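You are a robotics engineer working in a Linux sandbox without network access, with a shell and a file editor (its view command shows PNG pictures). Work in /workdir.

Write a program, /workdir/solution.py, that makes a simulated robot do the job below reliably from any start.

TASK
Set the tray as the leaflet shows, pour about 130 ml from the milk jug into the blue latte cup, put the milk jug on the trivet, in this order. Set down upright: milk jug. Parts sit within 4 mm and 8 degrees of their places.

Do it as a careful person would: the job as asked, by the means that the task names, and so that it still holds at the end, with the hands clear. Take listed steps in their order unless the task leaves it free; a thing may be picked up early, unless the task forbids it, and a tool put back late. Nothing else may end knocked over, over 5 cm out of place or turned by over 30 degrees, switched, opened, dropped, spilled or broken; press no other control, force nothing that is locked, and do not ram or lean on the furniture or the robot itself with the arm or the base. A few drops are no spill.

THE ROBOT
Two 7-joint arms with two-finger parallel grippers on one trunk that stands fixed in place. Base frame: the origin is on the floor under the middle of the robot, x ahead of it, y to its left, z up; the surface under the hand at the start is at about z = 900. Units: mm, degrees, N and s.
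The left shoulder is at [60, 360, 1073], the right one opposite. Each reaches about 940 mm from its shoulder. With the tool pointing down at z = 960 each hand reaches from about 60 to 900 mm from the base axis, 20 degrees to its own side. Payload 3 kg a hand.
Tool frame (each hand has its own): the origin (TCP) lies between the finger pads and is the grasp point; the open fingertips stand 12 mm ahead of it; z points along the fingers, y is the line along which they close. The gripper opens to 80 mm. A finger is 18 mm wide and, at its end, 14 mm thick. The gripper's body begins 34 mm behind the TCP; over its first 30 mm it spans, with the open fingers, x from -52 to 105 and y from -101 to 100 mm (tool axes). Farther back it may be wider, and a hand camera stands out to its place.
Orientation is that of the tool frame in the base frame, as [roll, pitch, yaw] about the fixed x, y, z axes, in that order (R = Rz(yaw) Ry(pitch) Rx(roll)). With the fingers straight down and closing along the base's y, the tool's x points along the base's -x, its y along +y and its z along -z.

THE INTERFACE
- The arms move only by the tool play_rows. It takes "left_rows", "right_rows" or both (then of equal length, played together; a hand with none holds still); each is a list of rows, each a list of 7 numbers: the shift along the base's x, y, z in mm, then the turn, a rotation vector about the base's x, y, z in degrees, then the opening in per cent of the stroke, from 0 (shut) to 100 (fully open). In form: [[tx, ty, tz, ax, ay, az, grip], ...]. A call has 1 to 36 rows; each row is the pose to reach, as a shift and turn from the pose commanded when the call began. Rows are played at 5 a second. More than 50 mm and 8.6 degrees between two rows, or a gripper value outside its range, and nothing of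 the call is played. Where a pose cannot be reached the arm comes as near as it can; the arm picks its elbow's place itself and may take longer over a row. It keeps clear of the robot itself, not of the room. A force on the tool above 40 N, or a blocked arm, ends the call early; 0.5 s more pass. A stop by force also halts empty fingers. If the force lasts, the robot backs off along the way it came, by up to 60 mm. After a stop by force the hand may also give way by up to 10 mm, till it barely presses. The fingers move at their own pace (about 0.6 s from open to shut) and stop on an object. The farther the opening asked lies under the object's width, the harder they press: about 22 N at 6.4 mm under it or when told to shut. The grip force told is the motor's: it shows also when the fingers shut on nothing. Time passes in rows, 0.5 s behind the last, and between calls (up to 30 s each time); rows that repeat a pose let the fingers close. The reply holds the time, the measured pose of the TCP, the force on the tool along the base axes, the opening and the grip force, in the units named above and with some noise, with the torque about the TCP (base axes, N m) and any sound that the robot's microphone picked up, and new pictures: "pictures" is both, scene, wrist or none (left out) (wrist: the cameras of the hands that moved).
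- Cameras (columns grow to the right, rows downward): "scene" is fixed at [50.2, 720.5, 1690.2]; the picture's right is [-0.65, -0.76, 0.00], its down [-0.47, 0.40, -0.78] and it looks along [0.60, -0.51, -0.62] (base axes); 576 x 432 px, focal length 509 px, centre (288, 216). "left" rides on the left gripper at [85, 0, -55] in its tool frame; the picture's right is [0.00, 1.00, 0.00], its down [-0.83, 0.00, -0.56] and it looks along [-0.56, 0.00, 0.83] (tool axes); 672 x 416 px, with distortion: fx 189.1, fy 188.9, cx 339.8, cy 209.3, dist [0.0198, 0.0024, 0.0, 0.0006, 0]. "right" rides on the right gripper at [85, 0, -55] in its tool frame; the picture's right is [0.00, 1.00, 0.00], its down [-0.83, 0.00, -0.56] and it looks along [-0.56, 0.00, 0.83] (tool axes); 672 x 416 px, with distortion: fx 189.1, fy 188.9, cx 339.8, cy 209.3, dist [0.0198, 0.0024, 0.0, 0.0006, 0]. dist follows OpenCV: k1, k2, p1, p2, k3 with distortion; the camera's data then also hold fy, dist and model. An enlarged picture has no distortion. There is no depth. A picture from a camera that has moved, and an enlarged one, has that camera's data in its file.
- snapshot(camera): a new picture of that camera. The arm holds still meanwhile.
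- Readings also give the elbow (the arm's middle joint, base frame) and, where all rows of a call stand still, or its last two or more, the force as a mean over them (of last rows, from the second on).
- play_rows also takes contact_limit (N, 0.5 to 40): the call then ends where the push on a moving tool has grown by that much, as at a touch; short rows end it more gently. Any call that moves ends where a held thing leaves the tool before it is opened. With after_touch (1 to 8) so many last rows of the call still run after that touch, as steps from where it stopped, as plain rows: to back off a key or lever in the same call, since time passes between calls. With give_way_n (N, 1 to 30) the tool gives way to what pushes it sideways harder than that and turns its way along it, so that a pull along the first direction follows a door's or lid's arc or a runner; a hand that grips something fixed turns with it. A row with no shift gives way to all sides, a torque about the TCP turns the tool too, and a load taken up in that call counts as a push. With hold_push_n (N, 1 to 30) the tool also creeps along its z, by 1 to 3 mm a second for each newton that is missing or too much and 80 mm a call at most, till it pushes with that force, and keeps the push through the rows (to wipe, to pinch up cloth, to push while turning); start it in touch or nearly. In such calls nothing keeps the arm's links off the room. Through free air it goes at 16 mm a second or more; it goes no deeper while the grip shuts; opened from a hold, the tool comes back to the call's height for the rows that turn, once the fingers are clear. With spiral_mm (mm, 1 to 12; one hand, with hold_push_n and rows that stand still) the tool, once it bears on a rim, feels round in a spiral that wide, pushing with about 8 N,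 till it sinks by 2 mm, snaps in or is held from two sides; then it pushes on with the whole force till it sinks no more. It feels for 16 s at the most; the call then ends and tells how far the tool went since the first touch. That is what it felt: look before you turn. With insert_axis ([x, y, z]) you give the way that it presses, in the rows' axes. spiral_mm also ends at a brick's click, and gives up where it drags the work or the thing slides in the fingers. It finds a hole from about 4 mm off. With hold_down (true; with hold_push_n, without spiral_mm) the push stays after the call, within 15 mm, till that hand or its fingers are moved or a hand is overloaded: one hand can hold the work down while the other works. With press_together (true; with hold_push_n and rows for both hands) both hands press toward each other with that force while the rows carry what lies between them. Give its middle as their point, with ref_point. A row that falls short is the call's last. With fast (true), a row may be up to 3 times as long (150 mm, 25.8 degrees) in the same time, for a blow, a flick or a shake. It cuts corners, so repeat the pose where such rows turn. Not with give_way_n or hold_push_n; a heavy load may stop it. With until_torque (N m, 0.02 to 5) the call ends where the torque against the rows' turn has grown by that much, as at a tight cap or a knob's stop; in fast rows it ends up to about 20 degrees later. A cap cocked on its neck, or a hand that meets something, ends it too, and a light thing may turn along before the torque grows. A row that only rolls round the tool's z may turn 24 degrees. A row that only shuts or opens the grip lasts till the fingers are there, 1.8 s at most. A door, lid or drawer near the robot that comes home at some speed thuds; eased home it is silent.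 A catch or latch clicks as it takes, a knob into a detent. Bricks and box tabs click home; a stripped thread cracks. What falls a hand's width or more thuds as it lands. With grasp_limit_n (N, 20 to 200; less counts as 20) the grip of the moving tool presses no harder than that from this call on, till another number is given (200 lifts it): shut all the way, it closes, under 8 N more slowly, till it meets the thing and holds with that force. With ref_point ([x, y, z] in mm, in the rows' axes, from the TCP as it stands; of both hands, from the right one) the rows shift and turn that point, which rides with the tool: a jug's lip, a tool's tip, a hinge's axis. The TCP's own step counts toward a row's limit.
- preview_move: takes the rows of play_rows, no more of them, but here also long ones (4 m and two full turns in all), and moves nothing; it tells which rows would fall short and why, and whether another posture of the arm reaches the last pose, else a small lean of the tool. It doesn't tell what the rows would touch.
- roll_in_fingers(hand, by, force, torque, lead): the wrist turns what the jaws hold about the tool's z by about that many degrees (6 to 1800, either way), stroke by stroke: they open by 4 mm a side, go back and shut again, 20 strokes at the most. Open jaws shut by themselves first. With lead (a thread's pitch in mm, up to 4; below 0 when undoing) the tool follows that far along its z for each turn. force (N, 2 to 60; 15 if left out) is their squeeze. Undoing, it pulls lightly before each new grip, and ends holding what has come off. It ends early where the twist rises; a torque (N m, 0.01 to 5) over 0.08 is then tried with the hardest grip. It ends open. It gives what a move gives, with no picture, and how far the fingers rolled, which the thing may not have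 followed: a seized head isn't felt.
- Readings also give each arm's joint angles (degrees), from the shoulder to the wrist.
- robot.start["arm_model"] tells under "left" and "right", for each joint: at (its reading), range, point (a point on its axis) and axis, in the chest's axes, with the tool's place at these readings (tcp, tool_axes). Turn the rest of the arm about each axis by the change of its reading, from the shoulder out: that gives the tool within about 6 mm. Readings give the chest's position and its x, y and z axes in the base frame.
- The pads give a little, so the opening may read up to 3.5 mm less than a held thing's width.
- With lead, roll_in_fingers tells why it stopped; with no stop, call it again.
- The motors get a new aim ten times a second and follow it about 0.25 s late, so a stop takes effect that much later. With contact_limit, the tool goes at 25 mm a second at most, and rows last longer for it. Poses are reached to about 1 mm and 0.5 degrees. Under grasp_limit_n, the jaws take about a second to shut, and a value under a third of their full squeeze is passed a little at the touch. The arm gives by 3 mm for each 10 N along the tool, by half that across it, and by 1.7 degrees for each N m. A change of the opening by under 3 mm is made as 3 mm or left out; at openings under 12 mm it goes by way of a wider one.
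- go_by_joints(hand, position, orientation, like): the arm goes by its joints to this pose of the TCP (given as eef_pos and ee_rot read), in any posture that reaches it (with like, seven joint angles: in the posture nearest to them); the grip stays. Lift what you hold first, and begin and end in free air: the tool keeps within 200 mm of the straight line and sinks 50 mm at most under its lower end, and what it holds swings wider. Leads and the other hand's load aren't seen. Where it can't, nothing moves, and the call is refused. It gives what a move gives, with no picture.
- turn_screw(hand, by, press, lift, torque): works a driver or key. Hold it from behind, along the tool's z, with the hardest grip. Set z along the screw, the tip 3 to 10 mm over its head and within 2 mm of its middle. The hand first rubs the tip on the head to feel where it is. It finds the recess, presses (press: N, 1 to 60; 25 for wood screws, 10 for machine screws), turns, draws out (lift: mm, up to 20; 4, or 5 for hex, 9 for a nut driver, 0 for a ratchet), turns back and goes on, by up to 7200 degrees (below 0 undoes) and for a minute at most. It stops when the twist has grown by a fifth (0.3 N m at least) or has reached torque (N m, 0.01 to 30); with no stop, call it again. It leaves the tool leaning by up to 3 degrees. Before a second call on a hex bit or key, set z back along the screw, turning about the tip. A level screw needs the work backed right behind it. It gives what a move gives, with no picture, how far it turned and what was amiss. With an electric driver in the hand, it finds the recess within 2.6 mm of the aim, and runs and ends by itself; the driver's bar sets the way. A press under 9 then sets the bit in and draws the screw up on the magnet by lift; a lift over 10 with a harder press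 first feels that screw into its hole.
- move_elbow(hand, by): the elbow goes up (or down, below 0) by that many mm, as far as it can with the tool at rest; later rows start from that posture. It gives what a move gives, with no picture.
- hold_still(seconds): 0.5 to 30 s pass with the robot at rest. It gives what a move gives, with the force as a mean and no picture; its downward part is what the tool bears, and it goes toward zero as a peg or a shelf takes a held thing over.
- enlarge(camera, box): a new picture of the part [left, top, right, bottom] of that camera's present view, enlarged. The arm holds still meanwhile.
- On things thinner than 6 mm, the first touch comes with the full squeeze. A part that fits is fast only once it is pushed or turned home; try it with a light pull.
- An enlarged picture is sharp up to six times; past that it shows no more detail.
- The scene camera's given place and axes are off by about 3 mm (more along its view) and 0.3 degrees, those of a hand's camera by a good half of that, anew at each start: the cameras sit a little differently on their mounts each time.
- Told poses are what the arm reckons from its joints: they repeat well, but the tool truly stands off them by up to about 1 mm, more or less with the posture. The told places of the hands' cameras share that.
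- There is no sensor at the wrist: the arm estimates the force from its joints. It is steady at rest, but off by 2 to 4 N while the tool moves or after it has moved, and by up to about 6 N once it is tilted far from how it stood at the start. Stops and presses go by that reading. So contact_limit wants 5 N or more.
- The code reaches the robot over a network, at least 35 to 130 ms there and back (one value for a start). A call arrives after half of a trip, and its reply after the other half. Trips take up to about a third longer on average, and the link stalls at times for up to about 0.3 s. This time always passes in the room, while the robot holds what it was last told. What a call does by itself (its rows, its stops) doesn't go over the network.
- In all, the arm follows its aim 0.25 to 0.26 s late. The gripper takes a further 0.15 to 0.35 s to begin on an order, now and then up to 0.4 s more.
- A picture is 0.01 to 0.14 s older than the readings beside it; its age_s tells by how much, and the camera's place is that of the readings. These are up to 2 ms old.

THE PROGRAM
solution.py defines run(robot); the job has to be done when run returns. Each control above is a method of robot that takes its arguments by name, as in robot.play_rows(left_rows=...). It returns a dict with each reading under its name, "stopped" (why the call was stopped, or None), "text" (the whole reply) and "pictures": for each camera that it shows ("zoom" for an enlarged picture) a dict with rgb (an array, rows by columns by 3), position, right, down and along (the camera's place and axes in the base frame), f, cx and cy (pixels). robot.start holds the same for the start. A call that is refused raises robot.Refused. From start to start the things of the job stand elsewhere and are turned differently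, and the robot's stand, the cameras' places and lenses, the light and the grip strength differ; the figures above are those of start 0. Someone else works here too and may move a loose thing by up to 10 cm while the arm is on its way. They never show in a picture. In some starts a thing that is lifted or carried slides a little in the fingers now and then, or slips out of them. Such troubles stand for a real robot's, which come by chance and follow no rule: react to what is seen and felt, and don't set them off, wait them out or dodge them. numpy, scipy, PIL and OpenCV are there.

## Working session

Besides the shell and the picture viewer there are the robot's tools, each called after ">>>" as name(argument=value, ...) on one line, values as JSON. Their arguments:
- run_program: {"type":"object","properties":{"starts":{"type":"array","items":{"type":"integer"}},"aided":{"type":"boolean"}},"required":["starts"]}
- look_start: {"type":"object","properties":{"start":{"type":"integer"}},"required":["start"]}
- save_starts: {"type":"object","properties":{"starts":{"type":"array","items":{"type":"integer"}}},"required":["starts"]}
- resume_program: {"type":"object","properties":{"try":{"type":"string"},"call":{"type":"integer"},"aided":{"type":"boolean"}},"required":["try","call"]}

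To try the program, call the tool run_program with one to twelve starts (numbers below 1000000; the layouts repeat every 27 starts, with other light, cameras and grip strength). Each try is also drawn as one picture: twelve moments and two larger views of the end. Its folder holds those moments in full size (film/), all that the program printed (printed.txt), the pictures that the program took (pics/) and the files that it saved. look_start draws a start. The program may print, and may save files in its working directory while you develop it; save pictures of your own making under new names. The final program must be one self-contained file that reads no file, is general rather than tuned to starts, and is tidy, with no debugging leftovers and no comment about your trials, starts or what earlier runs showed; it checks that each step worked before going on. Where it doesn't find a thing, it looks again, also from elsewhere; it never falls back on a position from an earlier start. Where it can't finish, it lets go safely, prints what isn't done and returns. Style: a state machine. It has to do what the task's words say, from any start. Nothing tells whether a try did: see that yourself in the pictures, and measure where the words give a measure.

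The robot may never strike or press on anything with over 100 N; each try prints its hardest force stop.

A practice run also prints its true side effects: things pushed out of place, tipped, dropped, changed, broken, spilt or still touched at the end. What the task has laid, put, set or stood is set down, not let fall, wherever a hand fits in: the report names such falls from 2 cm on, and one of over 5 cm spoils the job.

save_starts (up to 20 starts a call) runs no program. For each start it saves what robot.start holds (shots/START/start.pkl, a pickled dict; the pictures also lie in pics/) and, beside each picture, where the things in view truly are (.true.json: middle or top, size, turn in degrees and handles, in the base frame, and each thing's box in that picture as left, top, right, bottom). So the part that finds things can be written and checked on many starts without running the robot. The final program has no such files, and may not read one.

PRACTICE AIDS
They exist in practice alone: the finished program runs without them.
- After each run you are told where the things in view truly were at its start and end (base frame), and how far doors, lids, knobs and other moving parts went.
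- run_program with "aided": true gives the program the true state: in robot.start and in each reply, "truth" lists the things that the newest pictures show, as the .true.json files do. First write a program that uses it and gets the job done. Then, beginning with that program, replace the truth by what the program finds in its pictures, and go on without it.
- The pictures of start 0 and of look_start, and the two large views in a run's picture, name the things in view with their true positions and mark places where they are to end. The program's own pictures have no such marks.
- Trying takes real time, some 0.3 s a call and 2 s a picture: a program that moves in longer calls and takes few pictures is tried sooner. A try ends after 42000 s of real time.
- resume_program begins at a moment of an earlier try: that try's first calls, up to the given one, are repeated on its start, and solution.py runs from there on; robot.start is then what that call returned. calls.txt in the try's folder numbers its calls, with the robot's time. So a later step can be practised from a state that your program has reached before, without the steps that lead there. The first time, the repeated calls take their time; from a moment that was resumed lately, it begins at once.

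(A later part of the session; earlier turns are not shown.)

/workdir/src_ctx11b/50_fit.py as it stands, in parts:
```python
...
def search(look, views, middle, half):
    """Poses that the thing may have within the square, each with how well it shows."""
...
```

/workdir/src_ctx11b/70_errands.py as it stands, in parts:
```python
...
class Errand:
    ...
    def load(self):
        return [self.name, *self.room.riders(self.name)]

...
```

View /workdir/tmp/a.png

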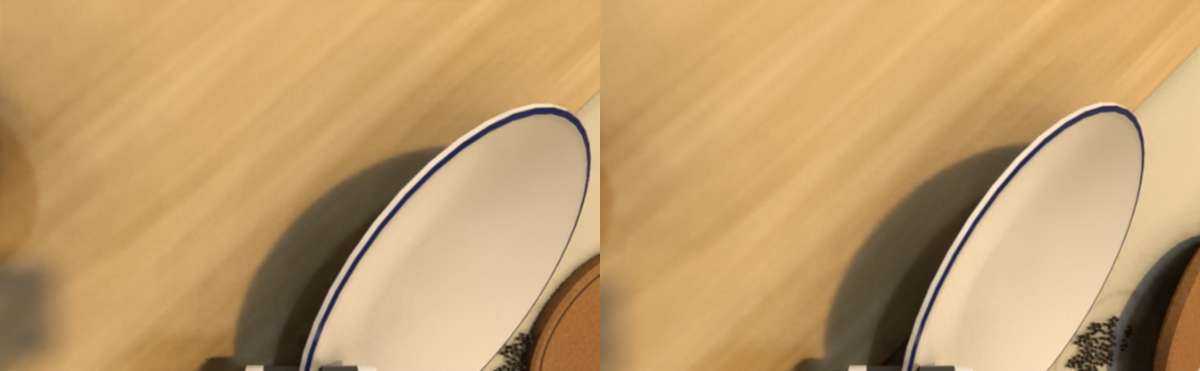

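```bash
cd /workdir; for s in 42 49 48; do grep -E " lump| blue" runs/033_start$s/dev.txt | sed -n '/approach lump/,$p' | head -$([ $s = 48 ] && echo 15 || echo 15) | cut -c1-140; echo; done; grep -h "placed lump" runs/03[03]_*/dev.txt runs/027*/dev.txt | awk '{$1="";$2="";$3="";$4="";print}' | tr -s ' ' | paste -s -d';' | cut -c1-3600
```

```text
162  238.2 approach lump right o 56.2 q [ 25  16   4 111   0  54  59]
164  243.2   #88 track lump r True 0.78/0.22/0.78/0.22 moved 1.2 err [ 0.6 -0.1 -0.6] tilt 2.5/0 yaw 0.6 
166  245.2   #89 track lump r True 0.82/0.54/0.82/0.54 moved 0.5 err [ 0.6  0.5 -0.4] tilt 2.8/0 yaw 0.2 
169  247.5   #90 track lump r True 0.83/0.55/0.83/0.55 moved 0.7 err [ 0.1  0.7 -0.3] tilt 1.9/0 yaw -0.1 
169  247.5 take lump right o 30.0 q [ 10  17  -6 116   3  47  45]
174  253.1   #91 track lump r True 0.83/0.25/0.72/0.31 moved 4.7 err [-2.1  2.   2.9] tilt 5.2/1 yaw 4.3 held o=15.4
174  253.1 carry lump right o 15.4 q [ 12  16  -9 116   3  49  44]
175  256.9 set_down lump right o 15.4 q [ 26  19   4 108  -6  58  34]
177  256.9   #93 track blue r True 0.74/0.40/0.75/0.41 moved 0.3 err [-0.5  0.5  0.9] tilt 1.3/0 
178  256.9   #94 track lump r True 0.67/0.27/0.67/0.27 moved 0.3 err [-2.9  0.8  3.2] tilt 0.3/5 yaw 4.0 held o=15.4
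183  265.8 check lump right o 25.4 q [ 26  18   4 106  -6  60  34]
185  265.8   #96 track lump r True 0.81/0.53/0.81/0.53 moved 2.8 err [-1.   0.3  0.7] tilt 2.4/0 yaw -1.0 
185  265.8   placed lump True [2.5 0.  0.2 2.4] TRUE [1.  3.  0.5] yaw 1.0 tilt 0
258  377.4   #132 track blue lr True 0.74/0.44/0.74/0.44 moved 1.5 err [1.7 0.  0.7] tilt 1.2/0 
260  377.4   #134 track lump lr True 0.78/0.50/0.78/0.50 moved 0.6 err [ 1.3 -0.1 -0.5] tilt 1.1/0 yaw 0.8 

165  243.5 approach lump left o 65.0 q [ -9 -49   0 131   0  98  -9]
169  257.5   #86 track lump l True 0.67/0.39/0.75/0.47 moved 6.3 err [ 2.  -3.6 -2.5] tilt 2.7/0 yaw -1.0 
171  259.6   #87 track lump l True 0.81/0.53/0.82/0.54 moved 2.5 err [ 1.3 -1.3 -2. ] tilt 2.0/0 yaw 0.0 
174  261.9   #88 track lump l True 0.79/0.51/0.79/0.51 moved 0.9 err [ 1.1 -1.3 -1. ] tilt 2.9/0 yaw -0.4 
174  261.9 take lump left o 29.8 q [ 26  47  34  75 -27  66  30]
179  268.0   #89 track lump l True 0.81/0.25/0.82/0.25 moved 1.6 err [ 1.8 -1.4 -1.4] tilt 0.4/0 yaw 0.1 held o=15.4
179  268.0 carry lump left o 15.4 q [ 26  46  34  74 -26  68  30]
180  271.1 set_down lump left o 15.4 q [  0  14  35 120 -10  49  40]
182  271.1   #91 track blue l True 0.70/0.33/0.70/0.33 moved 0.9 err [-0.3 -0.4  1. ] tilt 1.5/0 
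183  271.1   #92 track lump l True 0.85/0.28/0.72/0.34 moved 3.1 err [-0.8 -0.2  1.2] tilt 22.4/0 yaw 0.8 held o=15.4
186  277.1   #94 track blue l True 0.85/0.35/0.85/0.35 moved 0.5 err [ 0.1 -0.3  0.7] tilt 1.4/0 
187  277.1   #95 track lump l True 0.71/0.32/0.70/0.32 moved 0.5 err [-1.  -0.1  1.8] tilt 0.3/23 yaw 0.9 held o=15.4
191  285.4 check lump left o 25.3 q [ 1 29 34 94 -3 80 35]
193  285.4   #97 track lump l True 0.83/0.55/0.83/0.55 moved 2.6 err [ 0.7 -0.  -0.1] tilt 0.4/0 yaw 0.4 
193  285.4   placed lump True [2.6 0.  1.5 0.4] TRUE [ 2.  -3.   0.5] yaw -2.0 tilt 0

168  244.6 approach lump left o 24.2 q [ -9 -49   0 131   0  98  -9]
172  257.5   #93 track lump l True 0.74/0.46/0.75/0.47 moved 2.7 err [-1.3 -2.1 -1.3] tilt 1.2/0 yaw -0.5 
174  259.7   #94 track lump l True 0.81/0.53/0.81/0.53 moved 1.4 err [-2.1 -1.1 -1. ] tilt 1.5/0 yaw 0.0 
176  261.3   #95 track lump l True 0.82/0.54/0.82/0.54 moved 0.6 err [-1.6 -1.3 -0.6] tilt 2.4/0 yaw 0.4 
176  261.3 take lump left o 30.2 q [ 24  15  19 119  -6  46 -64]
181  267.1   #96 track lump l True 0.77/0.21/0.68/0.30 moved 3.3 err [-1.   0.2 -1.7] tilt 36.1/0 yaw -1.7 held o=15.5
181  267.1 carry lump left o 15.5 q [ 24  14  19 119  -6  48 -64]
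182  270.1 set_down lump left o 15.5 q [ 30  24   8 100 -31  82 -41]
184  270.1   #98 track blue l True 0.78/0.30/0.80/0.30 moved 0.4 err [-0.9 -1.3  0.2] tilt 0.8/0 
185  270.1   #99 track lump l True 0.62/0.26/0.76/0.22 moved 0.5 err [-1.1  0.6 -0.8] tilt 0.4/36 yaw -1.4 held o=15.5
189  278.2 check lump left o 25.4 q [ 32  27   9  94 -30  86 -40]
191  278.2   #101 track lump l True 0.86/0.38/0.85/0.38 moved 3.5 err [-1.2 -0.8 -0.2] tilt 0.1/0 yaw -0.8 
191  278.2   placed lump False [3.5 0.1 1.8 0.1] TRUE [-3.   0.   0.5] yaw 2.0 tilt 0
197  288.7   #105 track lump lr True 0.78/0.50/0.78/0.50 moved 0.5 err [ 0.   0.2 -0.3] tilt 0.6/0 yaw 0.5 
197  288.7   placed lump False [3.3 0.  3.  0.6] TRUE [-3.   0.   0.5] yaw 2.0 tilt 0

 True [0.2 0. 1.4 2.7] TRUE [0. 1. 0.5] yaw -2.0 tilt 0; True [0. 0. 1. 1.1] TRUE [0. 1. 0.5] yaw -2.0 tilt 0; True [0.2 0.1 1.1 1.4] TRUE [0. 1. 0.5] yaw -2.0 tilt 0; True [0.9 0.3 0.5 0.5] TRUE [0. 1. 0.5] yaw -1.0 tilt 0; True [1.5 0.1 0. 1.1] TRUE [0. 1. 0.5] yaw -1.0 tilt 0; True [1.3 0.2 0.1 1.2] TRUE [0. 1. 0.5] yaw -1.0 tilt 0; False [3.6 0.1 0.6 1.2] TRUE [-1.2 -2.9 0.5] yaw -1.0 tilt 0; False [3.3 0.5 0.3 0.7] TRUE [-1.2 -2.9 0.5] yaw -1.0 tilt 0; True [0.1 0.2 0.1 2.6] TRUE [0. 0. 0.5] yaw 0.0 tilt 0; True [0.5 0.1 1.1 1.3] TRUE [0. 0. 0.5] yaw 0.0 tilt 0; True [0.3 0.2 0.9 1.4] TRUE [0. 0. 0.5] yaw 0.0 tilt 0; True [0.2 0.5 0.2 0.9] TRUE [ 0. -1. 0.5] yaw -0.0 tilt 0; True [1. 1.2 1.2 1.4] TRUE [ 0. -1. 0.5] yaw -0.0 tilt 0; True [0.9 0.5 0.8 1.6] TRUE [ 0. -1. 0.5] yaw -0.0 tilt 0; True [1.3 0. 0.3 2.8] TRUE [ 1. -1. 0.5] yaw 26.0 tilt 90; True [1.2 0.1 1.5 1.5] TRUE [ 1. -1. 0.5] yaw 26.0 tilt 90; True [1.3 0. 1.2 1.7] TRUE [ 1. -1. 0.5] yaw 25.0 tilt 90; True [0.2 0. 0. 2.4] TRUE [ 0. -0. 0.5] yaw 0.0 tilt 90; True [0.2 0.4 0.1 1.9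] TRUE [ 0. -0. 0.5] yaw 0.0 tilt 90; True [0.4 0.3 0.2 1.7] TRUE [ 0. -0. 0.5] yaw 0.0 tilt 90; True [0.9 0.1 1. 3. ] TRUE [ 0.9 -1.1 0.5] yaw 0.0 tilt 89; True [1.2 0.3 0.4 1.1] TRUE [ 1. -0.1 0.5] yaw 0.0 tilt 89; True [1.4 0.8 0. 1.4] TRUE [ 0.9 -1.1 0.5] yaw 0.0 tilt 89; True [1.6 0.1 1.5 2.6] TRUE [2. 1. 0.5] yaw 2.0 tilt 90; True [1.9 0.1 2.6 1.6] TRUE [2. 1. 0.5] yaw 2.0 tilt 90; True [1.6 0.1 2.7 1.6] TRUE [2. 1. 0.5] yaw 2.0 tilt 90; True [1.2 0.1 0.1 2.4] TRUE [ 0. -1. 0.5] yaw -0.0 tilt 0; True [1.2 0.1 0.9 1.6] TRUE [ 0. -1. 0.5] yaw -0.0 tilt 0; True [1.2 0.5 0.8 1.5] TRUE [ 0. -1. 0.5] yaw -0.0 tilt 0; True [0.5 0. 1.3 2.7] TRUE [-0. 1. 0.5] yaw -1.0 tilt 0; True [0.8 0. 0.1 1.1] TRUE [-0. 1. 0.5] yaw -1.0 tilt 0; True [0.7 0.1 0.3 1.1] TRUE [-0. 1. 0.5] yaw -1.0 tilt 0; True [0.4 0.1 0.2 2.6] TRUE [0. 0. 0.5] yaw 0.0 tilt 0; True [0.7 0.3 0.7 1.2] TRUE [0. 0. 0.5] yaw 0.0 tilt 0; True [0.5 0.3 0.8 1. ] TRUE [0. 0. 0.5] yaw 0.0 tilt 0; True [0.2 0.3 1.4 2.8] TRUE [0. 0. 0.5] yaw -1.0 tilt 0; True [0.8 0.4 0.5 1.2] TRUE [0. 0. 0.5] yaw -1.0 tilt 0; True [0.6 0.3 0.5 1.4] TRUE [0. 0. 0.5] yaw -1.0 tilt 0; True [2.5 0. 0.2 2.4] TRUE [1. 3. 0.5] yaw 1.0 tilt 0; True [3.5 0.5 1.9 1.1] TRUE [1. 3. 0.5] yaw 1.0 tilt 0; True [3.1 0.6 1.9 1.1] TRUE [1. 3. 0.5] yaw 1.0 tilt 0; True [0.1 0.1 0.4 2.5] TRUE [0. 0. 0.5] yaw 0.0 tilt 0; True [0.2 0.1 0.6 1.3] TRUE [0. 0. 0.5] yaw 0.0 tilt 0; True [0.1 0.2 0.6 1.4] TRUE [0. 0. 0.5] yaw 0.0 tilt 0; False [3.5 0.1 1.8 0.1] TRUE [-3. 0. 0.5] yaw 2.0 tilt 0; False [3.3 0. 3. 0.6] TRUE [-3. 0. 0.5] yaw 2.0 tilt 0; True [2.5 0.5 0.6 1.4] TRUE [2. 1. 0.5] yaw -0.0 tilt 0; True [2.5 0.3 0.9 1.4] TRUE [2. 1. 0.5] yaw -0.0 tilt 0; True [2.4 0.4 0.9 1.4] TRUE [2. 1. 0.5] yaw -0.0 tilt 0; True [2.6 0. 1.5 0.4] TRUE [ 2. -3. 0.5] yaw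 -2.0 tilt 0; True [2.5 0.5 0.6 1.1] TRUE [ 2. -3. 0.5] yaw -2.0 tilt 0; True [2.5 0.9 0.3 1.3] TRUE [ 2. -3. 0.5] yaw -2.0 tilt 0; True [1.4 0. 0.7 0.6] TRUE [ 0. -1. 0.5] yaw -42.0 tilt 90; True [1.2 0. 0. 1.1] TRUE [ 0. -1. 0.5] yaw -43.0 tilt 90; True [1.3 0.1 0.1 1.1] TRUE [ 0. -1. 0.5] yaw -43.0 tilt 90; True [1.2 0.2 0.3 1.3] TRUE [-2. 0.9 0.5] yaw -0.0 tilt 0; True [0.9 0.5 0.8 1.2] TRUE [-2. 0.9 0.5] yaw -0.0 tilt 0; True [0.9 0.8 1. 1.1] TRUE [-2. 0.9 0.5] yaw -0.0 tilt 0; True [0.8 0.1 0.2 2.1] TRUE [-1. -1. 0.5] yaw -0.0 tilt 0; True [0.7 0.1 1. 1.1] TRUE [-1. -1. 0.5] yaw -0.0 tilt 0; True [0.7 0. 1.1 1. ] TRUE [-1. -1. 0.5] yaw -0.0 tilt 0; True [2.8 0. 3.2 0.4] TRUE [-1. 2. 0.5] yaw 4.0 tilt 0; True [2.8 0.5 4.4 1
```

```bash
cd /workdir; cat dev/retrack.py; python3 - <<'E'
import re,glob,json,numpy as np
np.set_printoptions(precision=1,suppress=True)
R={}
for f in sorted(glob.glob('runs/027*/dev.txt')+glob.glob('runs/030*/dev.txt')+glob.glob('runs/033*/dev.txt')):
    st=''
    for l in open(f):
        m=re.match(r' *\d+ +\S+ (inspect|check) ',l)
        if m: st=m[1]
        m=re.search(r'placed (\w+) True \[(.*?)\] TRUE \[(.*?)\] yaw (\S+)',l)
        if m: R.setdefault((m[1],st),[]).append([*map(float,m[2].split()),np.hypot(*list(map(float,m[3].split()))[:2]),abs(float(m[4]))])
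for k,v in sorted(R.items()):
    v=np.array(v); print(k,len(v),'mean',v.mean(0),'max',v.max(0),'true-belief max %.1f'%(v[:,4]-v[:,0]).max())
out=[]
for n in range(27):
    T={t['name']:t for f in glob.glob(f'shots/{n}/pics/*.true.json') for t in json.load(open(f))['things']}
    out.append((n,T['sugar lump']['tilt']))
print([o for o in out if o[1]])
E
```

```text
# retrack.py RUN thing [true|belief|off]: replays track() on the logged close-ups
from b2 import *
import types
def groups(L,short):
    G=[]
    for i,e in enumerate(L):
        if e['tag']=='track '+short or (short=='cup' and e['tag']=='pour'):
            if G and G[-1][-1]==i-1 and L[i-1]['call']==e['call']-1 and L[i-1]['hand']!=e['hand'] and len(G[-1])<2: G[-1].append(i)
            else: G.append([i])
    return G
def retrack(L,g,n,belief):
    e=L[g[0]]; room=Room([types.SimpleNamespace(held=h,pose=np.eye(4),in_hand=e['beliefs'].get(h)) for h in e['held']]); room.poses=dict(e['beliefs']); room.poses[n]=belief
    if room.holder(n): room.holder(n).in_hand=belief
    global best_fit
    S=[]; bf=best_fit
    def best_fit(*a,**k): r=bf(*a,**k); S.append('%.2f %.2f'%r[1:]); return r
    try: r=Scout(room).track(n,None,[view_of(L[i]) for i in g])
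    finally: best_fit=bf
    return r,room.pose(n),S
def truth_at(L,i):
    T={}
    for f in L[:i+1]: T.update(things(f))
    return T
def err(n,P,t): return f"err {at(P,OFFX.get(n,0),0,SIZE_Z[n]/2)-vec(t['centre'])} tilt {tilt_of(P):.1f}/{t['tilt']:.0f} yaw {wrapped(yaw_of(P)-t['yaw'],90 if n==SUGAR else 360):.1f}"
if __name__=='__main__':
    L=load(sys.argv[1]); n=NAME[sys.argv[2]]; mode=sys.argv[3]; np.set_printoptions(precision=1)
    for g in groups(L,sys.argv[2])[:int(sys.argv[4]) if len(sys.argv)>4 else 99]:
        t=truth_at(L,g[-1])[n]; B=L[g[0]]['beliefs'][n]
        if mode=='yaw': B=B@rz(t['yaw']-yaw_of(B))
        r,P,S=retrack(L,g,n,B); print(g,''.join(L[i]['hand'][0] for i in g),r,S,err(n,P,t))
('biscuit', 'check') 21 mean [1.  0.6 0.  0.1 1.  0. ] max [2.5 1.4 0.  0.8 2.2 0. ] true-belief max 1.0
('biscuit', 'inspect') 42 mean [1.  0.7 0.  0.3 1.1 0. ] max [3.  1.7 0.  0.6 2.2 0. ] true-belief max 1.4
('blue', 'check') 24 mean [0.7 0.3 0.  1.  0.9 0. ] max [1.3 0.7 0.  1.7 2.1 0. ] true-belief max 1.1
('blue', 'inspect') 48 mean [0.8 0.5 0.  1.1 0.9 0. ] max [1.5 1.9 0.  1.7 2.1 0. ] true-belief max 1.1
('cup', 'check') 24 mean [1.  0.4 0.5 0.2 1.2 1. ] max [2.9 0.8 2.6 0.5 2.5 3. ] true-belief max 1.5
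('cup', 'inspect') 48 mean [1.1 0.5 1.  0.2 1.2 1. ] max [2.7 1.2 3.  1.  2.5 3. ] true-belief max 1.4
('green', 'check') 23 mean [0.6 0.2 0.  1.  0.8 0. ] max [1.5 0.4 0.  1.5 1.4 0. ] true-belief max 0.7
('green', 'inspect') 46 mean [0.7 0.4 0.  0.6 0.9 0. ] max [1.6 1.1 0.  1.2 2.4 0. ] true-belief max 1.2
('jug', 'check') 24 mean [1.2 0.9 0.  0.1 1.3 0. ] max [5.1 1.9 0.  0.8 5.4 0. ] true-belief max 1.2
('jug', 'inspect') 24 mean [1.7 1.3 0.  0.2 1.6 0. ] max [11.4  2.2  0.   0.4  8.9  0. ] true-belief max 0.8
('lump', 'check') 23 mean [1.2 0.1 0.9 1.9 1.3 3.8] max [ 2.9  0.5  3.2  3.   3.6 42. ] true-belief max 1.0
('lump', 'inspect') 46 mean [1.3 0.3 1.1 1.3 1.3 3.8] max [ 3.5  1.2  4.5  1.9  3.6 43. ] true-belief max 1.3
('saucer', 'check') 24 mean [0.9 0.7 0.  0.5 1.2 0. ] max [1.8 1.9 0.  4.7 2.2 0. ] true-belief max 1.3
('saucer', 'inspect') 48 mean [0.8 0.7 0.  0.2 1.2 0. ] max [1.7 1.4 0.  1.2 2.2 0. ] true-belief max 1.2
('spoon', 'check') 23 mean [1.2 0.6 1.4 0.1 1.6 1.4] max [2.1 1.4 3.3 0.1 2.8 3. ] true-belief max 1.3
('spoon', 'inspect') 46 mean [1.4 0.9 1.3 0.2 1.6 1.4] max [2.6 2.4 3.2 0.5 2.8 3. ] true-belief max 1.0
[(2, 90), (8, 27), (17, 90), (18, 90), (19, 29), (25, 90), (26, 90)]
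```

```bash
cd /workdir && wc -l src/*.py && cat src/00_head.py src/10_geometry.py src/20_arm.py
```

```text
    10 src/00_head.py
   207 src/10_geometry.py
   304 src/20_arm.py
   152 src/30_things.py
   128 src/40_views.py
   278 src/50_fit.py
    69 src/55_looks.py
   185 src/60_scout.py
   559 src/70_errands.py
   134 src/80_pour.py
   196 src/90_service.py
  2222 total
"""Latte service: sets the tray as the leaflet shows, pours the milk and puts the jug on the trivet."""

from collections import namedtuple

import cv2
import numpy as np
from scipy.ndimage import grey_closing
from scipy.spatial.transform import Rotation


# ---------------------------------------------------------------- geometry

UP = np.array([0.0, 0.0, 1.0])
DOWN = np.diag([-1.0, 1.0, -1.0])


def vec(*values):
    return np.array(values if len(values) > 1 else values[0], float)


def squared(v):
    return np.einsum("...i,...i", v, v)


def length(v):
    return np.sqrt(squared(v))


def unit(v):
    return v / np.maximum(length(v), 1e-9)[..., None]


def wrapped(angle, period=360.0):
    return (angle + period / 2) % period - period / 2


def bearing(v):
    return np.degrees(np.arctan2(v[..., 1], v[..., 0]))


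def frame(position=(0, 0, 0), axes=np.eye(3)):
    """Poses are 4 x 4 matrices; all helpers also take stacks of them."""
    position = np.asarray(position, float)
    pose = np.zeros(np.broadcast_shapes(position.shape[:-1], axes.shape[:-2]) + (4, 4))
    pose[..., :3, :3], pose[..., :3, 3], pose[..., 3, 3] = axes, position, 1.0
    return pose


def shift(x=0.0, y=0.0, z=0.0):
    return frame(np.stack(np.broadcast_arrays(x, y, z), -1))


def turn(rotation_vector):
    v = np.array(rotation_vector, float)
    axes = Rotation.from_rotvec(v.reshape(-1, 3), degrees=True).as_matrix()
    return frame(axes=axes.reshape(v.shape + (3,)))


def rx(angle):
    return turn(np.multiply.outer(angle, (1, 0, 0)))


def ry(angle):
    return turn(np.multiply.outer(angle, (0, 1, 0)))


def rz(angle):
    return turn(np.multiply.outer(angle, (0, 0, 1)))


def about(point, motion):
    """The motion, made about that point instead of the origin."""
    return frame(point) @ motion @ frame(-np.asarray(point, float))


def place_of(pose):
    return pose[..., :3, 3]


def yaw_of(pose):
    return bearing(pose[..., :3, 0])


def tilt_of(pose):
    return np.degrees(np.arccos(np.clip(pose[..., 2, 2], -1, 1)))


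def inverse(pose):
    return np.linalg.inv(pose)


def apply(pose, points):
    return points @ np.swapaxes(pose[..., :3, :3], -1, -2) + pose[..., None, :3, 3]


def at(pose, x=0.0, y=0.0, z=0.0):
    return place_of(pose @ shift(x, y, z))


def turn_between(a, b):
    """The rotation vector, in base axes, that takes the axes of a to those of b."""
    change = b[..., :3, :3] @ np.swapaxes(a[..., :3, :3], -1, -2)
    return Rotation.from_matrix(change.reshape(-1, 3, 3)).as_rotvec(degrees=True).reshape(change.shape[:-1])


def near(a, b, millimetres, degrees):
    return length(place_of(a) - place_of(b)) <= millimetres and length(turn_between(a, b)) <= degrees


def lean_and_spin(pose):
    """Splits a pose's rotation into turn(lean) @ rz(spin)."""
    lean = unit(np.cross(UP, pose[..., :3, 2])) * tilt_of(pose)[..., None]
    return lean, yaw_of(turn(-lean) @ pose)


def upright(pose):
    return frame(place_of(pose)) @ rz(lean_and_spin(pose)[1])


def glide(a, b, count, long_way=False):
    """Poses on the way from a to b. Lean and spin blend apart, so what is upright stays so."""
    (lean_a, spin_a), (lean_b, spin_b) = lean_and_spin(a), lean_and_spin(b)
    spin = wrapped(spin_b - spin_a)
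    if long_way:
        spin = spin - 360 * np.sign(spin)
    part = np.arange(1, count + 1) / count

    def blend(first, last):
        return first[..., None, :] + (last - first)[..., None, :] * part[:, None]

    return (frame(blend(place_of(a), place_of(b))) @ turn(blend(lean_a, lean_b))
            @ rz(np.asarray(spin_a)[..., None] + np.asarray(spin)[..., None] * part))


def grid(*choices):
    """Every combination of the choices, as one flat array for each."""
    return [g.ravel().astype(float) for g in np.meshgrid(*choices, indexing="ij")]


def cheapest(costs, count):
    """The indices of the lowest finite costs."""
    order = np.argsort(costs)[:count]
    return order[np.isfinite(costs[order])]


def square(middle, half):
    """The corners of a level square."""
    return middle + np.stack(grid((-half, half), (-half, half), (0,)), -1)


def hand_axes(heading=0.0, tilt=0.0, roll=0.0):
    """Fingers down, then leant toward the heading; at roll 0 the camera trails the fingers."""
    return rz(heading) @ ry(-np.asarray(tilt)) @ frame(axes=DOWN) @ rz(roll)


class Solid:
    """A box or a cylinder that the hands keep clear of, by a margin."""

    def __init__(self, pose, half, is_round, margin=0.0):
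        self.pose, self.half, self.is_round, self.margin = pose, vec(half), is_round, margin

    def placed(self, pose, margin=0.0):
        return Solid(pose @ self.pose, self.half, self.is_round, self.margin + margin)

    def gap(self, points):
        local = (points - place_of(self.pose)) @ self.pose[:3, :3]
        x, y, z = np.moveaxis(np.abs(local) - self.half, -1, 0)
        if self.is_round:
            x, y = np.hypot(local[..., 0], local[..., 1]) - self.half[0], np.minimum(z, 0)
        outside = np.sqrt(np.maximum(x, 0) ** 2 + np.maximum(y, 0) ** 2 + np.maximum(z, 0) ** 2)
        return outside + np.minimum(np.maximum(np.maximum(x, y), z), 0) - self.margin

    def blocks(self, eye, points):
        """Whether the solid stands between the eye and each point."""
        start = (eye - place_of(self.pose)) @ self.pose[:3, :3]
        ray = (points - eye) @ self.pose[:3, :3] + 1e-9
        crossings = np.stack([(-self.half - start) / ray, (self.half - start) / ray])
        enter, leave = crossings.min(0).max(-1), crossings.max(0).min(-1)
        if self.is_round:
            flat = (ray[..., :2] ** 2).sum(-1)
            nearest = -ray[..., :2] @ start[:2] / flat
            chord = np.sqrt(np.maximum(nearest ** 2 + (self.half[0] ** 2 - start[:2] @ start[:2]) / flat, 0))
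            enter, leave = np.maximum(enter, nearest - chord), np.minimum(leave, nearest + chord)
        return np.maximum(enter, 0) < np.minimum(leave, 0.995)

    def skin(self, spacing=24.0):
        """Points spread over the surface."""
        steps = [np.linspace(-h, h, int(2 * h / spacing) + 2) for h in self.half]
        if self.is_round:
            angle, z = grid(np.linspace(0, 2 * np.pi, int(7 * self.half[0] / spacing) + 6), steps[2])
            points = np.stack([self.half[0] * np.cos(angle), self.half[0] * np.sin(angle), z], -1)
        else:
            points = np.stack(grid(*steps), -1)
            points = points[(np.abs(points) > self.half - 1e-6).any(1)]
        return apply(self.pose, points)


def box(x, y, z, margin=0.0):
    span = vec(x, y, z)
    return Solid(frame(span.mean(1)), np.abs(span[:, 1] - span[:, 0]) / 2, False, margin)


def disc(radius, z, margin=0.0):
    return Solid(shift(z=np.mean(z)), (radius, radius, (z[1] - z[0]) / 2), True, margin)


def rod(a, b, radius, margin=0.0):
    a, b = vec(a), vec(b)
    along = unit(b - a)
    lean = unit(np.cross(UP, along)) * np.degrees(np.arccos(along[2]))
    return Solid(frame((a + b) / 2) @ turn(lean), (radius, radius, length(b - a) / 2), True, margin)


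def clearance(solids, points, radius=0.0):
    """The least gap between the solids and each set of points (or of balls with that radius)."""
    gaps = [(solid.gap(points) - radius).min(-1) for solid in solids]
    return np.min(gaps, 0) if gaps else np.full(points.shape[:-2], np.inf)
# ---------------------------------------------------------------- arms

FULL_OPENING = 80.0
FINGERTIP = 12.5
PAD_MIDDLE = 4.0
EMPTY = frame(axes=DOWN)
HAND = [
    box((-20, 20), (-101, 101), (-34, -56)),
    box((-30, 30), (-101, 101), (-56, -112)),
    box((-52, -30), (-18, 18), (-45, -80)),
    box((30, 105), (-18, 18), (-45, -80)),
    disc(50, (-230, -112)),
    box((-25, 25), (-95, -50), (-115, -160)),
]
HAND_BODY = np.concatenate([solid.skin() for solid in HAND])
LINK_RADIUS = 66.0
READY_JOINTS = (0, -20, 0, 108, 0, 88, 0)


class Trouble(Exception):
    """A step did not go as it should."""


class Moved(Trouble):
    """A thing is not where it was."""

    def __init__(self, name):
        super().__init__(f"the {name} is not where it was")
        self.name = name


class Lost(Moved):
    """A thing has moved, and it is not known where to."""


class Missing(Trouble):
    """A search has found nothing."""


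class Stopped(Trouble):
    """The robot cut a move short."""


class Stuck(Trouble):
    """An arm can't get where it should."""


def hand_skin(opening):
    """Points on the hand, in the tool frame."""
    x, side, z = grid((-9, 9), (-1, 1), (FINGERTIP, -4.5, -22))
    inner = np.stack([x, side * opening / 2, z], -1)
    outer = np.stack([x, side * (opening / 2 + np.where(z < -10, 25, 14)), z], -1)
    return np.concatenate([inner, outer, HAND_BODY])


def finger_solids(opening):
    """The fingers and the plate that they run on, in the tool frame."""
    solids = [box((-25, 25), (-101, 101), (-34, -56))]
    for side in (-1, 1):
        inner = side * (opening / 2 - 1)
        solids += [box((-10, 10), (inner, inner + side * 16), (-5, FINGERTIP + 1)),
                   box((-12, 12), (inner, inner + side * 28), (-34, -5))]
    return solids


def crowding(solids, points, radius=0.0):
    """Grows as a way passes a solid closer than its ends do, and is infinite if it runs into one."""
    cost = 0.0
    for solid in solids:
        if solid.gap(points.mean(1)).min() > length(np.ptp(points[0], axis=0)) + radius:
            continue
        gaps = solid.gap(points).min(1) - radius
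        ends = min(gaps[0], gaps[-1]) - 1.5
        if gaps.min() < min(0, ends):
            return np.inf
        cost += 0.05 * max(0, min(15, ends) - gaps.min())
    return cost


class Kinematics:
    """Foretells the joint angles along a path: the arm moves its joints as little as it can."""

    def __init__(self, start, side):
        model = start["arm_model"][side]
        chest = frame(start["chest position"], vec(start["chest axes"]).T)
        self.zero, self.limits = vec(model["at"]), vec(model["range"]).T
        self.points = apply(chest, vec(model["point"]))
        self.axes = unit(vec(model["axis"]) @ chest[:3, :3].T)
        self.tool = chest @ frame(model["tcp"], vec(model["tool_axes"]).T)
        self.cross = np.cross(np.eye(3), self.axes[:, None, :])

    def forward(self, joints):
        """The tool poses, and the points and axes of the joints, for a stack of joint angles."""
        angle = np.radians(joints - self.zero)[..., None, None]
        turns = np.eye(3) + np.sin(angle) * self.cross + (1 - np.cos(angle)) * (self.cross @ self.cross)
        points, axes = np.empty((2, len(joints), 7, 3))
        rotation, offset = np.eye(3), np.zeros(3)
        for i in range(7):
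            points[:, i], axes[:, i] = rotation @ self.points[i] + offset, rotation @ self.axes[i]
            rotation = rotation @ turns[:, i]
            offset = points[:, i] - rotation @ self.points[i]
        return frame(offset, rotation) @ self.tool, points, axes

    def track(self, joints, paths):
        """The joint angles along each path, and how much the worst posture on it strains the arm."""
        joints = np.array(np.broadcast_to(joints, (len(paths), 7)))
        history, strain, slack = [], np.zeros(len(paths)), np.maximum(2 - self.margins(joints), 0)
        for goal in np.swapaxes(paths, 0, 1):
            for _ in range(3):
                pose, points, axes = self.forward(joints)
                twist = np.cross(pose[:, :3, :3], goal[:, :3, :3], axis=1).sum(2) / 2
                error = np.concatenate([(place_of(goal) - place_of(pose)) / 300, twist], 1)
                rates = np.concatenate([np.cross(axes, place_of(pose)[:, None] - points) / 300, axes], 2)
                pull = np.linalg.solve(np.swapaxes(rates, 1, 2) @ rates + 1e-3 * np.eye(6), error[..., None])
                joints = joints + np.clip(np.degrees(rates @ pull)[..., 0], -25, 25)
            history.append(joints)
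            strain = np.maximum(strain, self.strain(joints, slack) + np.where(length(error) > 0.006, np.inf, 0))
        return np.stack(history, 1), strain

    def margins(self, joints):
        """The degrees left to each joint's limits, to a stretched elbow and to a straight wrist."""
        low, high = self.limits
        return np.concatenate([joints - low - 5, high - joints - 5, 2 * (joints[:, [3]] - 38), joints[:, [5]] - 12], 1)

    def strain(self, joints, slack=0.0):
        margins = self.margins(joints) + slack
        return np.where(margins.min(1) < 0, np.inf, (np.maximum(1 - margins / 25, 0) ** 2).sum(1))

    def rate(self, joints, goals, in_hand=EMPTY):
        """What it costs to bring the tool from these joint angles to each goal, and the joint angles there."""
        joints = np.broadcast_to(joints, (len(goals), 7))
        starts = self.forward(joints)[0]
        costs, ends = [], []
        for long_way in (False, True):
            paths = glide(starts @ in_hand, goals @ in_hand, 14, long_way) @ inverse(in_hand)[..., None, :, :]
            history, strain = self.track(joints, paths)
            costs.append(strain + np.abs(history[:, -1] - joints).max(1) / 600)
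            ends.append(history[:, -1])
        return np.min(costs, 0), np.array(ends)[np.argmin(costs, 0), np.arange(len(goals))]

    def links(self, joints):
        """The middles of balls that cover the forearm and the wrist."""
        points = self.forward(joints)[1]
        part = np.linspace(0, 1, 6)[:, None]
        return points[:, [3]] * (1 - part) + points[:, [4]] * part


class Stance:
    """An arm's posture and load, as they are or as they would be."""

    def __init__(self, kinematics, joints, pose, opening, held=None, in_hand=EMPTY):
        self.kinematics, self.joints, self.pose, self.in_hand = kinematics, joints, pose, in_hand
        load = [apply(in_hand, solid.skin(16)) for solid in SHAPES.get(held, ())]
        self.skin = np.concatenate([hand_skin(opening)] + load)

    def along(self, path):
        """The joint angles along a path, and the strain on it."""
        history, strain = self.kinematics.track(self.joints, np.array(path)[None])
        return history[0], strain[0]

    def crowding(self, path, history, solids):
        links = self.kinematics.links(np.concatenate([[self.joints], history]))
        return (crowding(solids, links, LINK_RADIUS)
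                + crowding(solids, apply(np.concatenate([[self.pose], path]), self.skin)))

    def route(self, goal, solids):
        """A low, free way to the goal: up or back, across and down. None if there is none."""
        a, b = self.pose @ self.in_hand, goal @ self.in_hand
        rise, back_a, back_b = grid((0, 15, 30, 55, 95, 150, 230, 320), (0, 100, 220), (0, 100, 220))
        height = min(a[2, 3], b[2, 3]) + rise

        def corner(end, back):
            inward = unit(self.kinematics.points[0, :2] - end[:2, 3])
            return shift(back * inward[0], back * inward[1], np.maximum(height - end[2, 3], 0)) @ end

        first, second = corner(a, back_a), corner(b, back_b)
        paths = np.concatenate([np.concatenate(
            [glide(a, first, 6), glide(first, second, 24, long_way), glide(second, b, 6)], 1)
            for long_way in (False, True)]) @ inverse(self.in_hand)
        history, strain = self.kinematics.track(self.joints, paths)
        detour = np.tile(rise / 1000 + (back_a + back_b) / 1500, 2)
        costs = strain + detour + np.abs(history[:, -1] - self.joints).max(1) / 600
        best, least = None, np.inf
        for i in np.argsort(costs):
            if costs[i] >= least:
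                break
            cost = costs[i] + self.crowding(paths[i], history[i], solids)
            if cost < least:
                best, least = paths[i], cost
        return best


class Link:
    """Calls the robot and keeps its newest readings."""

    def __init__(self, robot):
        self.robot, self.readings = robot, dict(robot.start)

    def call(self, name, **arguments):
        try:
            reply = getattr(self.robot, name)(**arguments)
        except self.robot.Refused as refusal:
            raise Trouble(f"{name} was refused: {refusal}") from None
        self.readings.update(reply)
        return reply


class Arm:
    def __init__(self, link, side):
        self.link, self.side = link, side
        self.kinematics = Kinematics(link.readings, side)
        self.asked_opening = min(self.opening, FULL_OPENING)
        self.held, self.in_hand, self.home = None, EMPTY, self.pose
        self.camera = Camera(self, link.readings["pictures"][side])

    def reading(self, name):
        return self.link.readings[f"{self.side}_{name}"]

    @property
    def pose(self):
        axes = Rotation.from_euler("xyz", self.reading("ee_rot"), degrees=True).as_matrix()
        return frame(self.reading("eef_pos"), axes)

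    @property
    def joints(self):
        return vec(self.reading("joint angles"))

    @property
    def opening(self):
        return self.reading("opening")

    @property
    def stance(self):
        opening = max(self.asked_opening if not self.held else 0, self.opening)
        return Stance(self.kinematics, self.joints, self.pose, opening, self.held, self.in_hand)

    def limbs(self, margin=0.0):
        shoulder, elbow, wrist = self.kinematics.forward(self.joints[None])[1][0, [0, 3, 4]]
        return [rod(shoulder, elbow, LINK_RADIUS, margin),
                rod(elbow, wrist + 60 * unit(wrist - elbow), LINK_RADIUS, margin)]

    def solids(self):
        """This arm as an obstacle to the other."""
        return [box((-55, 105), (-101, 101), (-260, FINGERTIP)).placed(self.pose, 25), *self.limbs(39)]

    def blinds(self):
        """What of this arm can hide things from the other's camera. The forearm meets the wrist from one side."""
        hand = [*HAND, *finger_solids(self.opening), disc(LINK_RADIUS, (-330, -200))]
        _, (points,), (axes,) = self.kinematics.forward(self.joints[None])
        wrist, ahead, aside = points[4], unit(points[4] - points[3]), axes[5] * (-1 if self.side == "left" else 1)
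        offset_link = rod(wrist + 70 * aside + 50 * ahead, wrist + 35 * aside - 230 * ahead, 48)
        return [solid.placed(self.pose) for solid in hand] + self.limbs() + [offset_link]

    def play(self, poses, **options):
        """Plays one call. Returns why it was stopped, if it was."""
        now = self.pose
        grip = np.full((len(poses), 1), 100 * self.asked_opening / FULL_OPENING)
        rows = np.concatenate([place_of(poses) - place_of(now), turn_between(now, poses), grip], 1)
        return self.link.call("play_rows", **{f"{self.side}_rows": rows.round(3).tolist()}, **options)["stopped"]

    def set_opening(self, opening, rows=2, **options):
        self.asked_opening = float(np.clip(opening, 0, FULL_OPENING))
        self.play(np.array([self.pose] * rows), **options)

    def follow(self, path, pace=1.0, touch=None):
        """Moves the tool along the poses, easing in and out. Returns whether it ended at a touch."""
        path = np.concatenate([[self.pose], np.reshape(path, (-1, 4, 4))])
        steps, turns = np.diff(place_of(path), axis=0), turn_between(path[:-1], path[1:])
        rows = np.maximum(np.maximum(length(steps) / 36, length(turns) / 6.2) / pace, 1e-6)
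        clock = np.concatenate([[0], np.cumsum(rows)])
        calls = int(np.ceil(clock[-1] / 34))
        count = int(np.ceil(clock[-1] / calls))
        part = np.arange(1, count + 1) / count
        if touch is None:
            part = 0.4 * part + 0.6 * part ** 2 * (3 - 2 * part)
        for call in range(calls):
            index = np.interp((call + part) * clock[-1] / calls, clock, np.arange(len(path)))
            before = np.minimum(index.astype(int), len(steps) - 1)
            share = (index - before)[:, None]
            poses = frame(place_of(path[before]) + share * steps[before],
                          (turn(share * turns[before]) @ path[before])[:, :3, :3])
            stopped = self.play(poses, **({"contact_limit": touch} if touch else {}))
            if stopped and touch:
                return True
            if stopped:
                raise Stopped(f"the {self.side} arm was stopped: {stopped}")
            if not near(self.pose, poses[-1], 8, 4):
                raise Stuck(f"the {self.side} arm fell short")
        return False

    def settle_at(self, pose, pace=0.5):
        """Goes to a near pose, and once more if it stands off."""
        self.follow(pose, pace)
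        if not near(self.pose, pose, 0.6, 1):
            self.follow(pose, pace)

    def raise_elbow(self):
        self.link.call("move_elbow", hand=self.side, by=250)

    def relax(self):
        """Brings the arm back to its easiest posture, with the tool where it is."""
        if np.abs(self.joints - READY_JOINTS).max() > 20:
            self.link.call("go_by_joints", hand=self.side, position=self.reading("eef_pos"),
                           orientation=self.reading("ee_rot"), like=list(READY_JOINTS))
```

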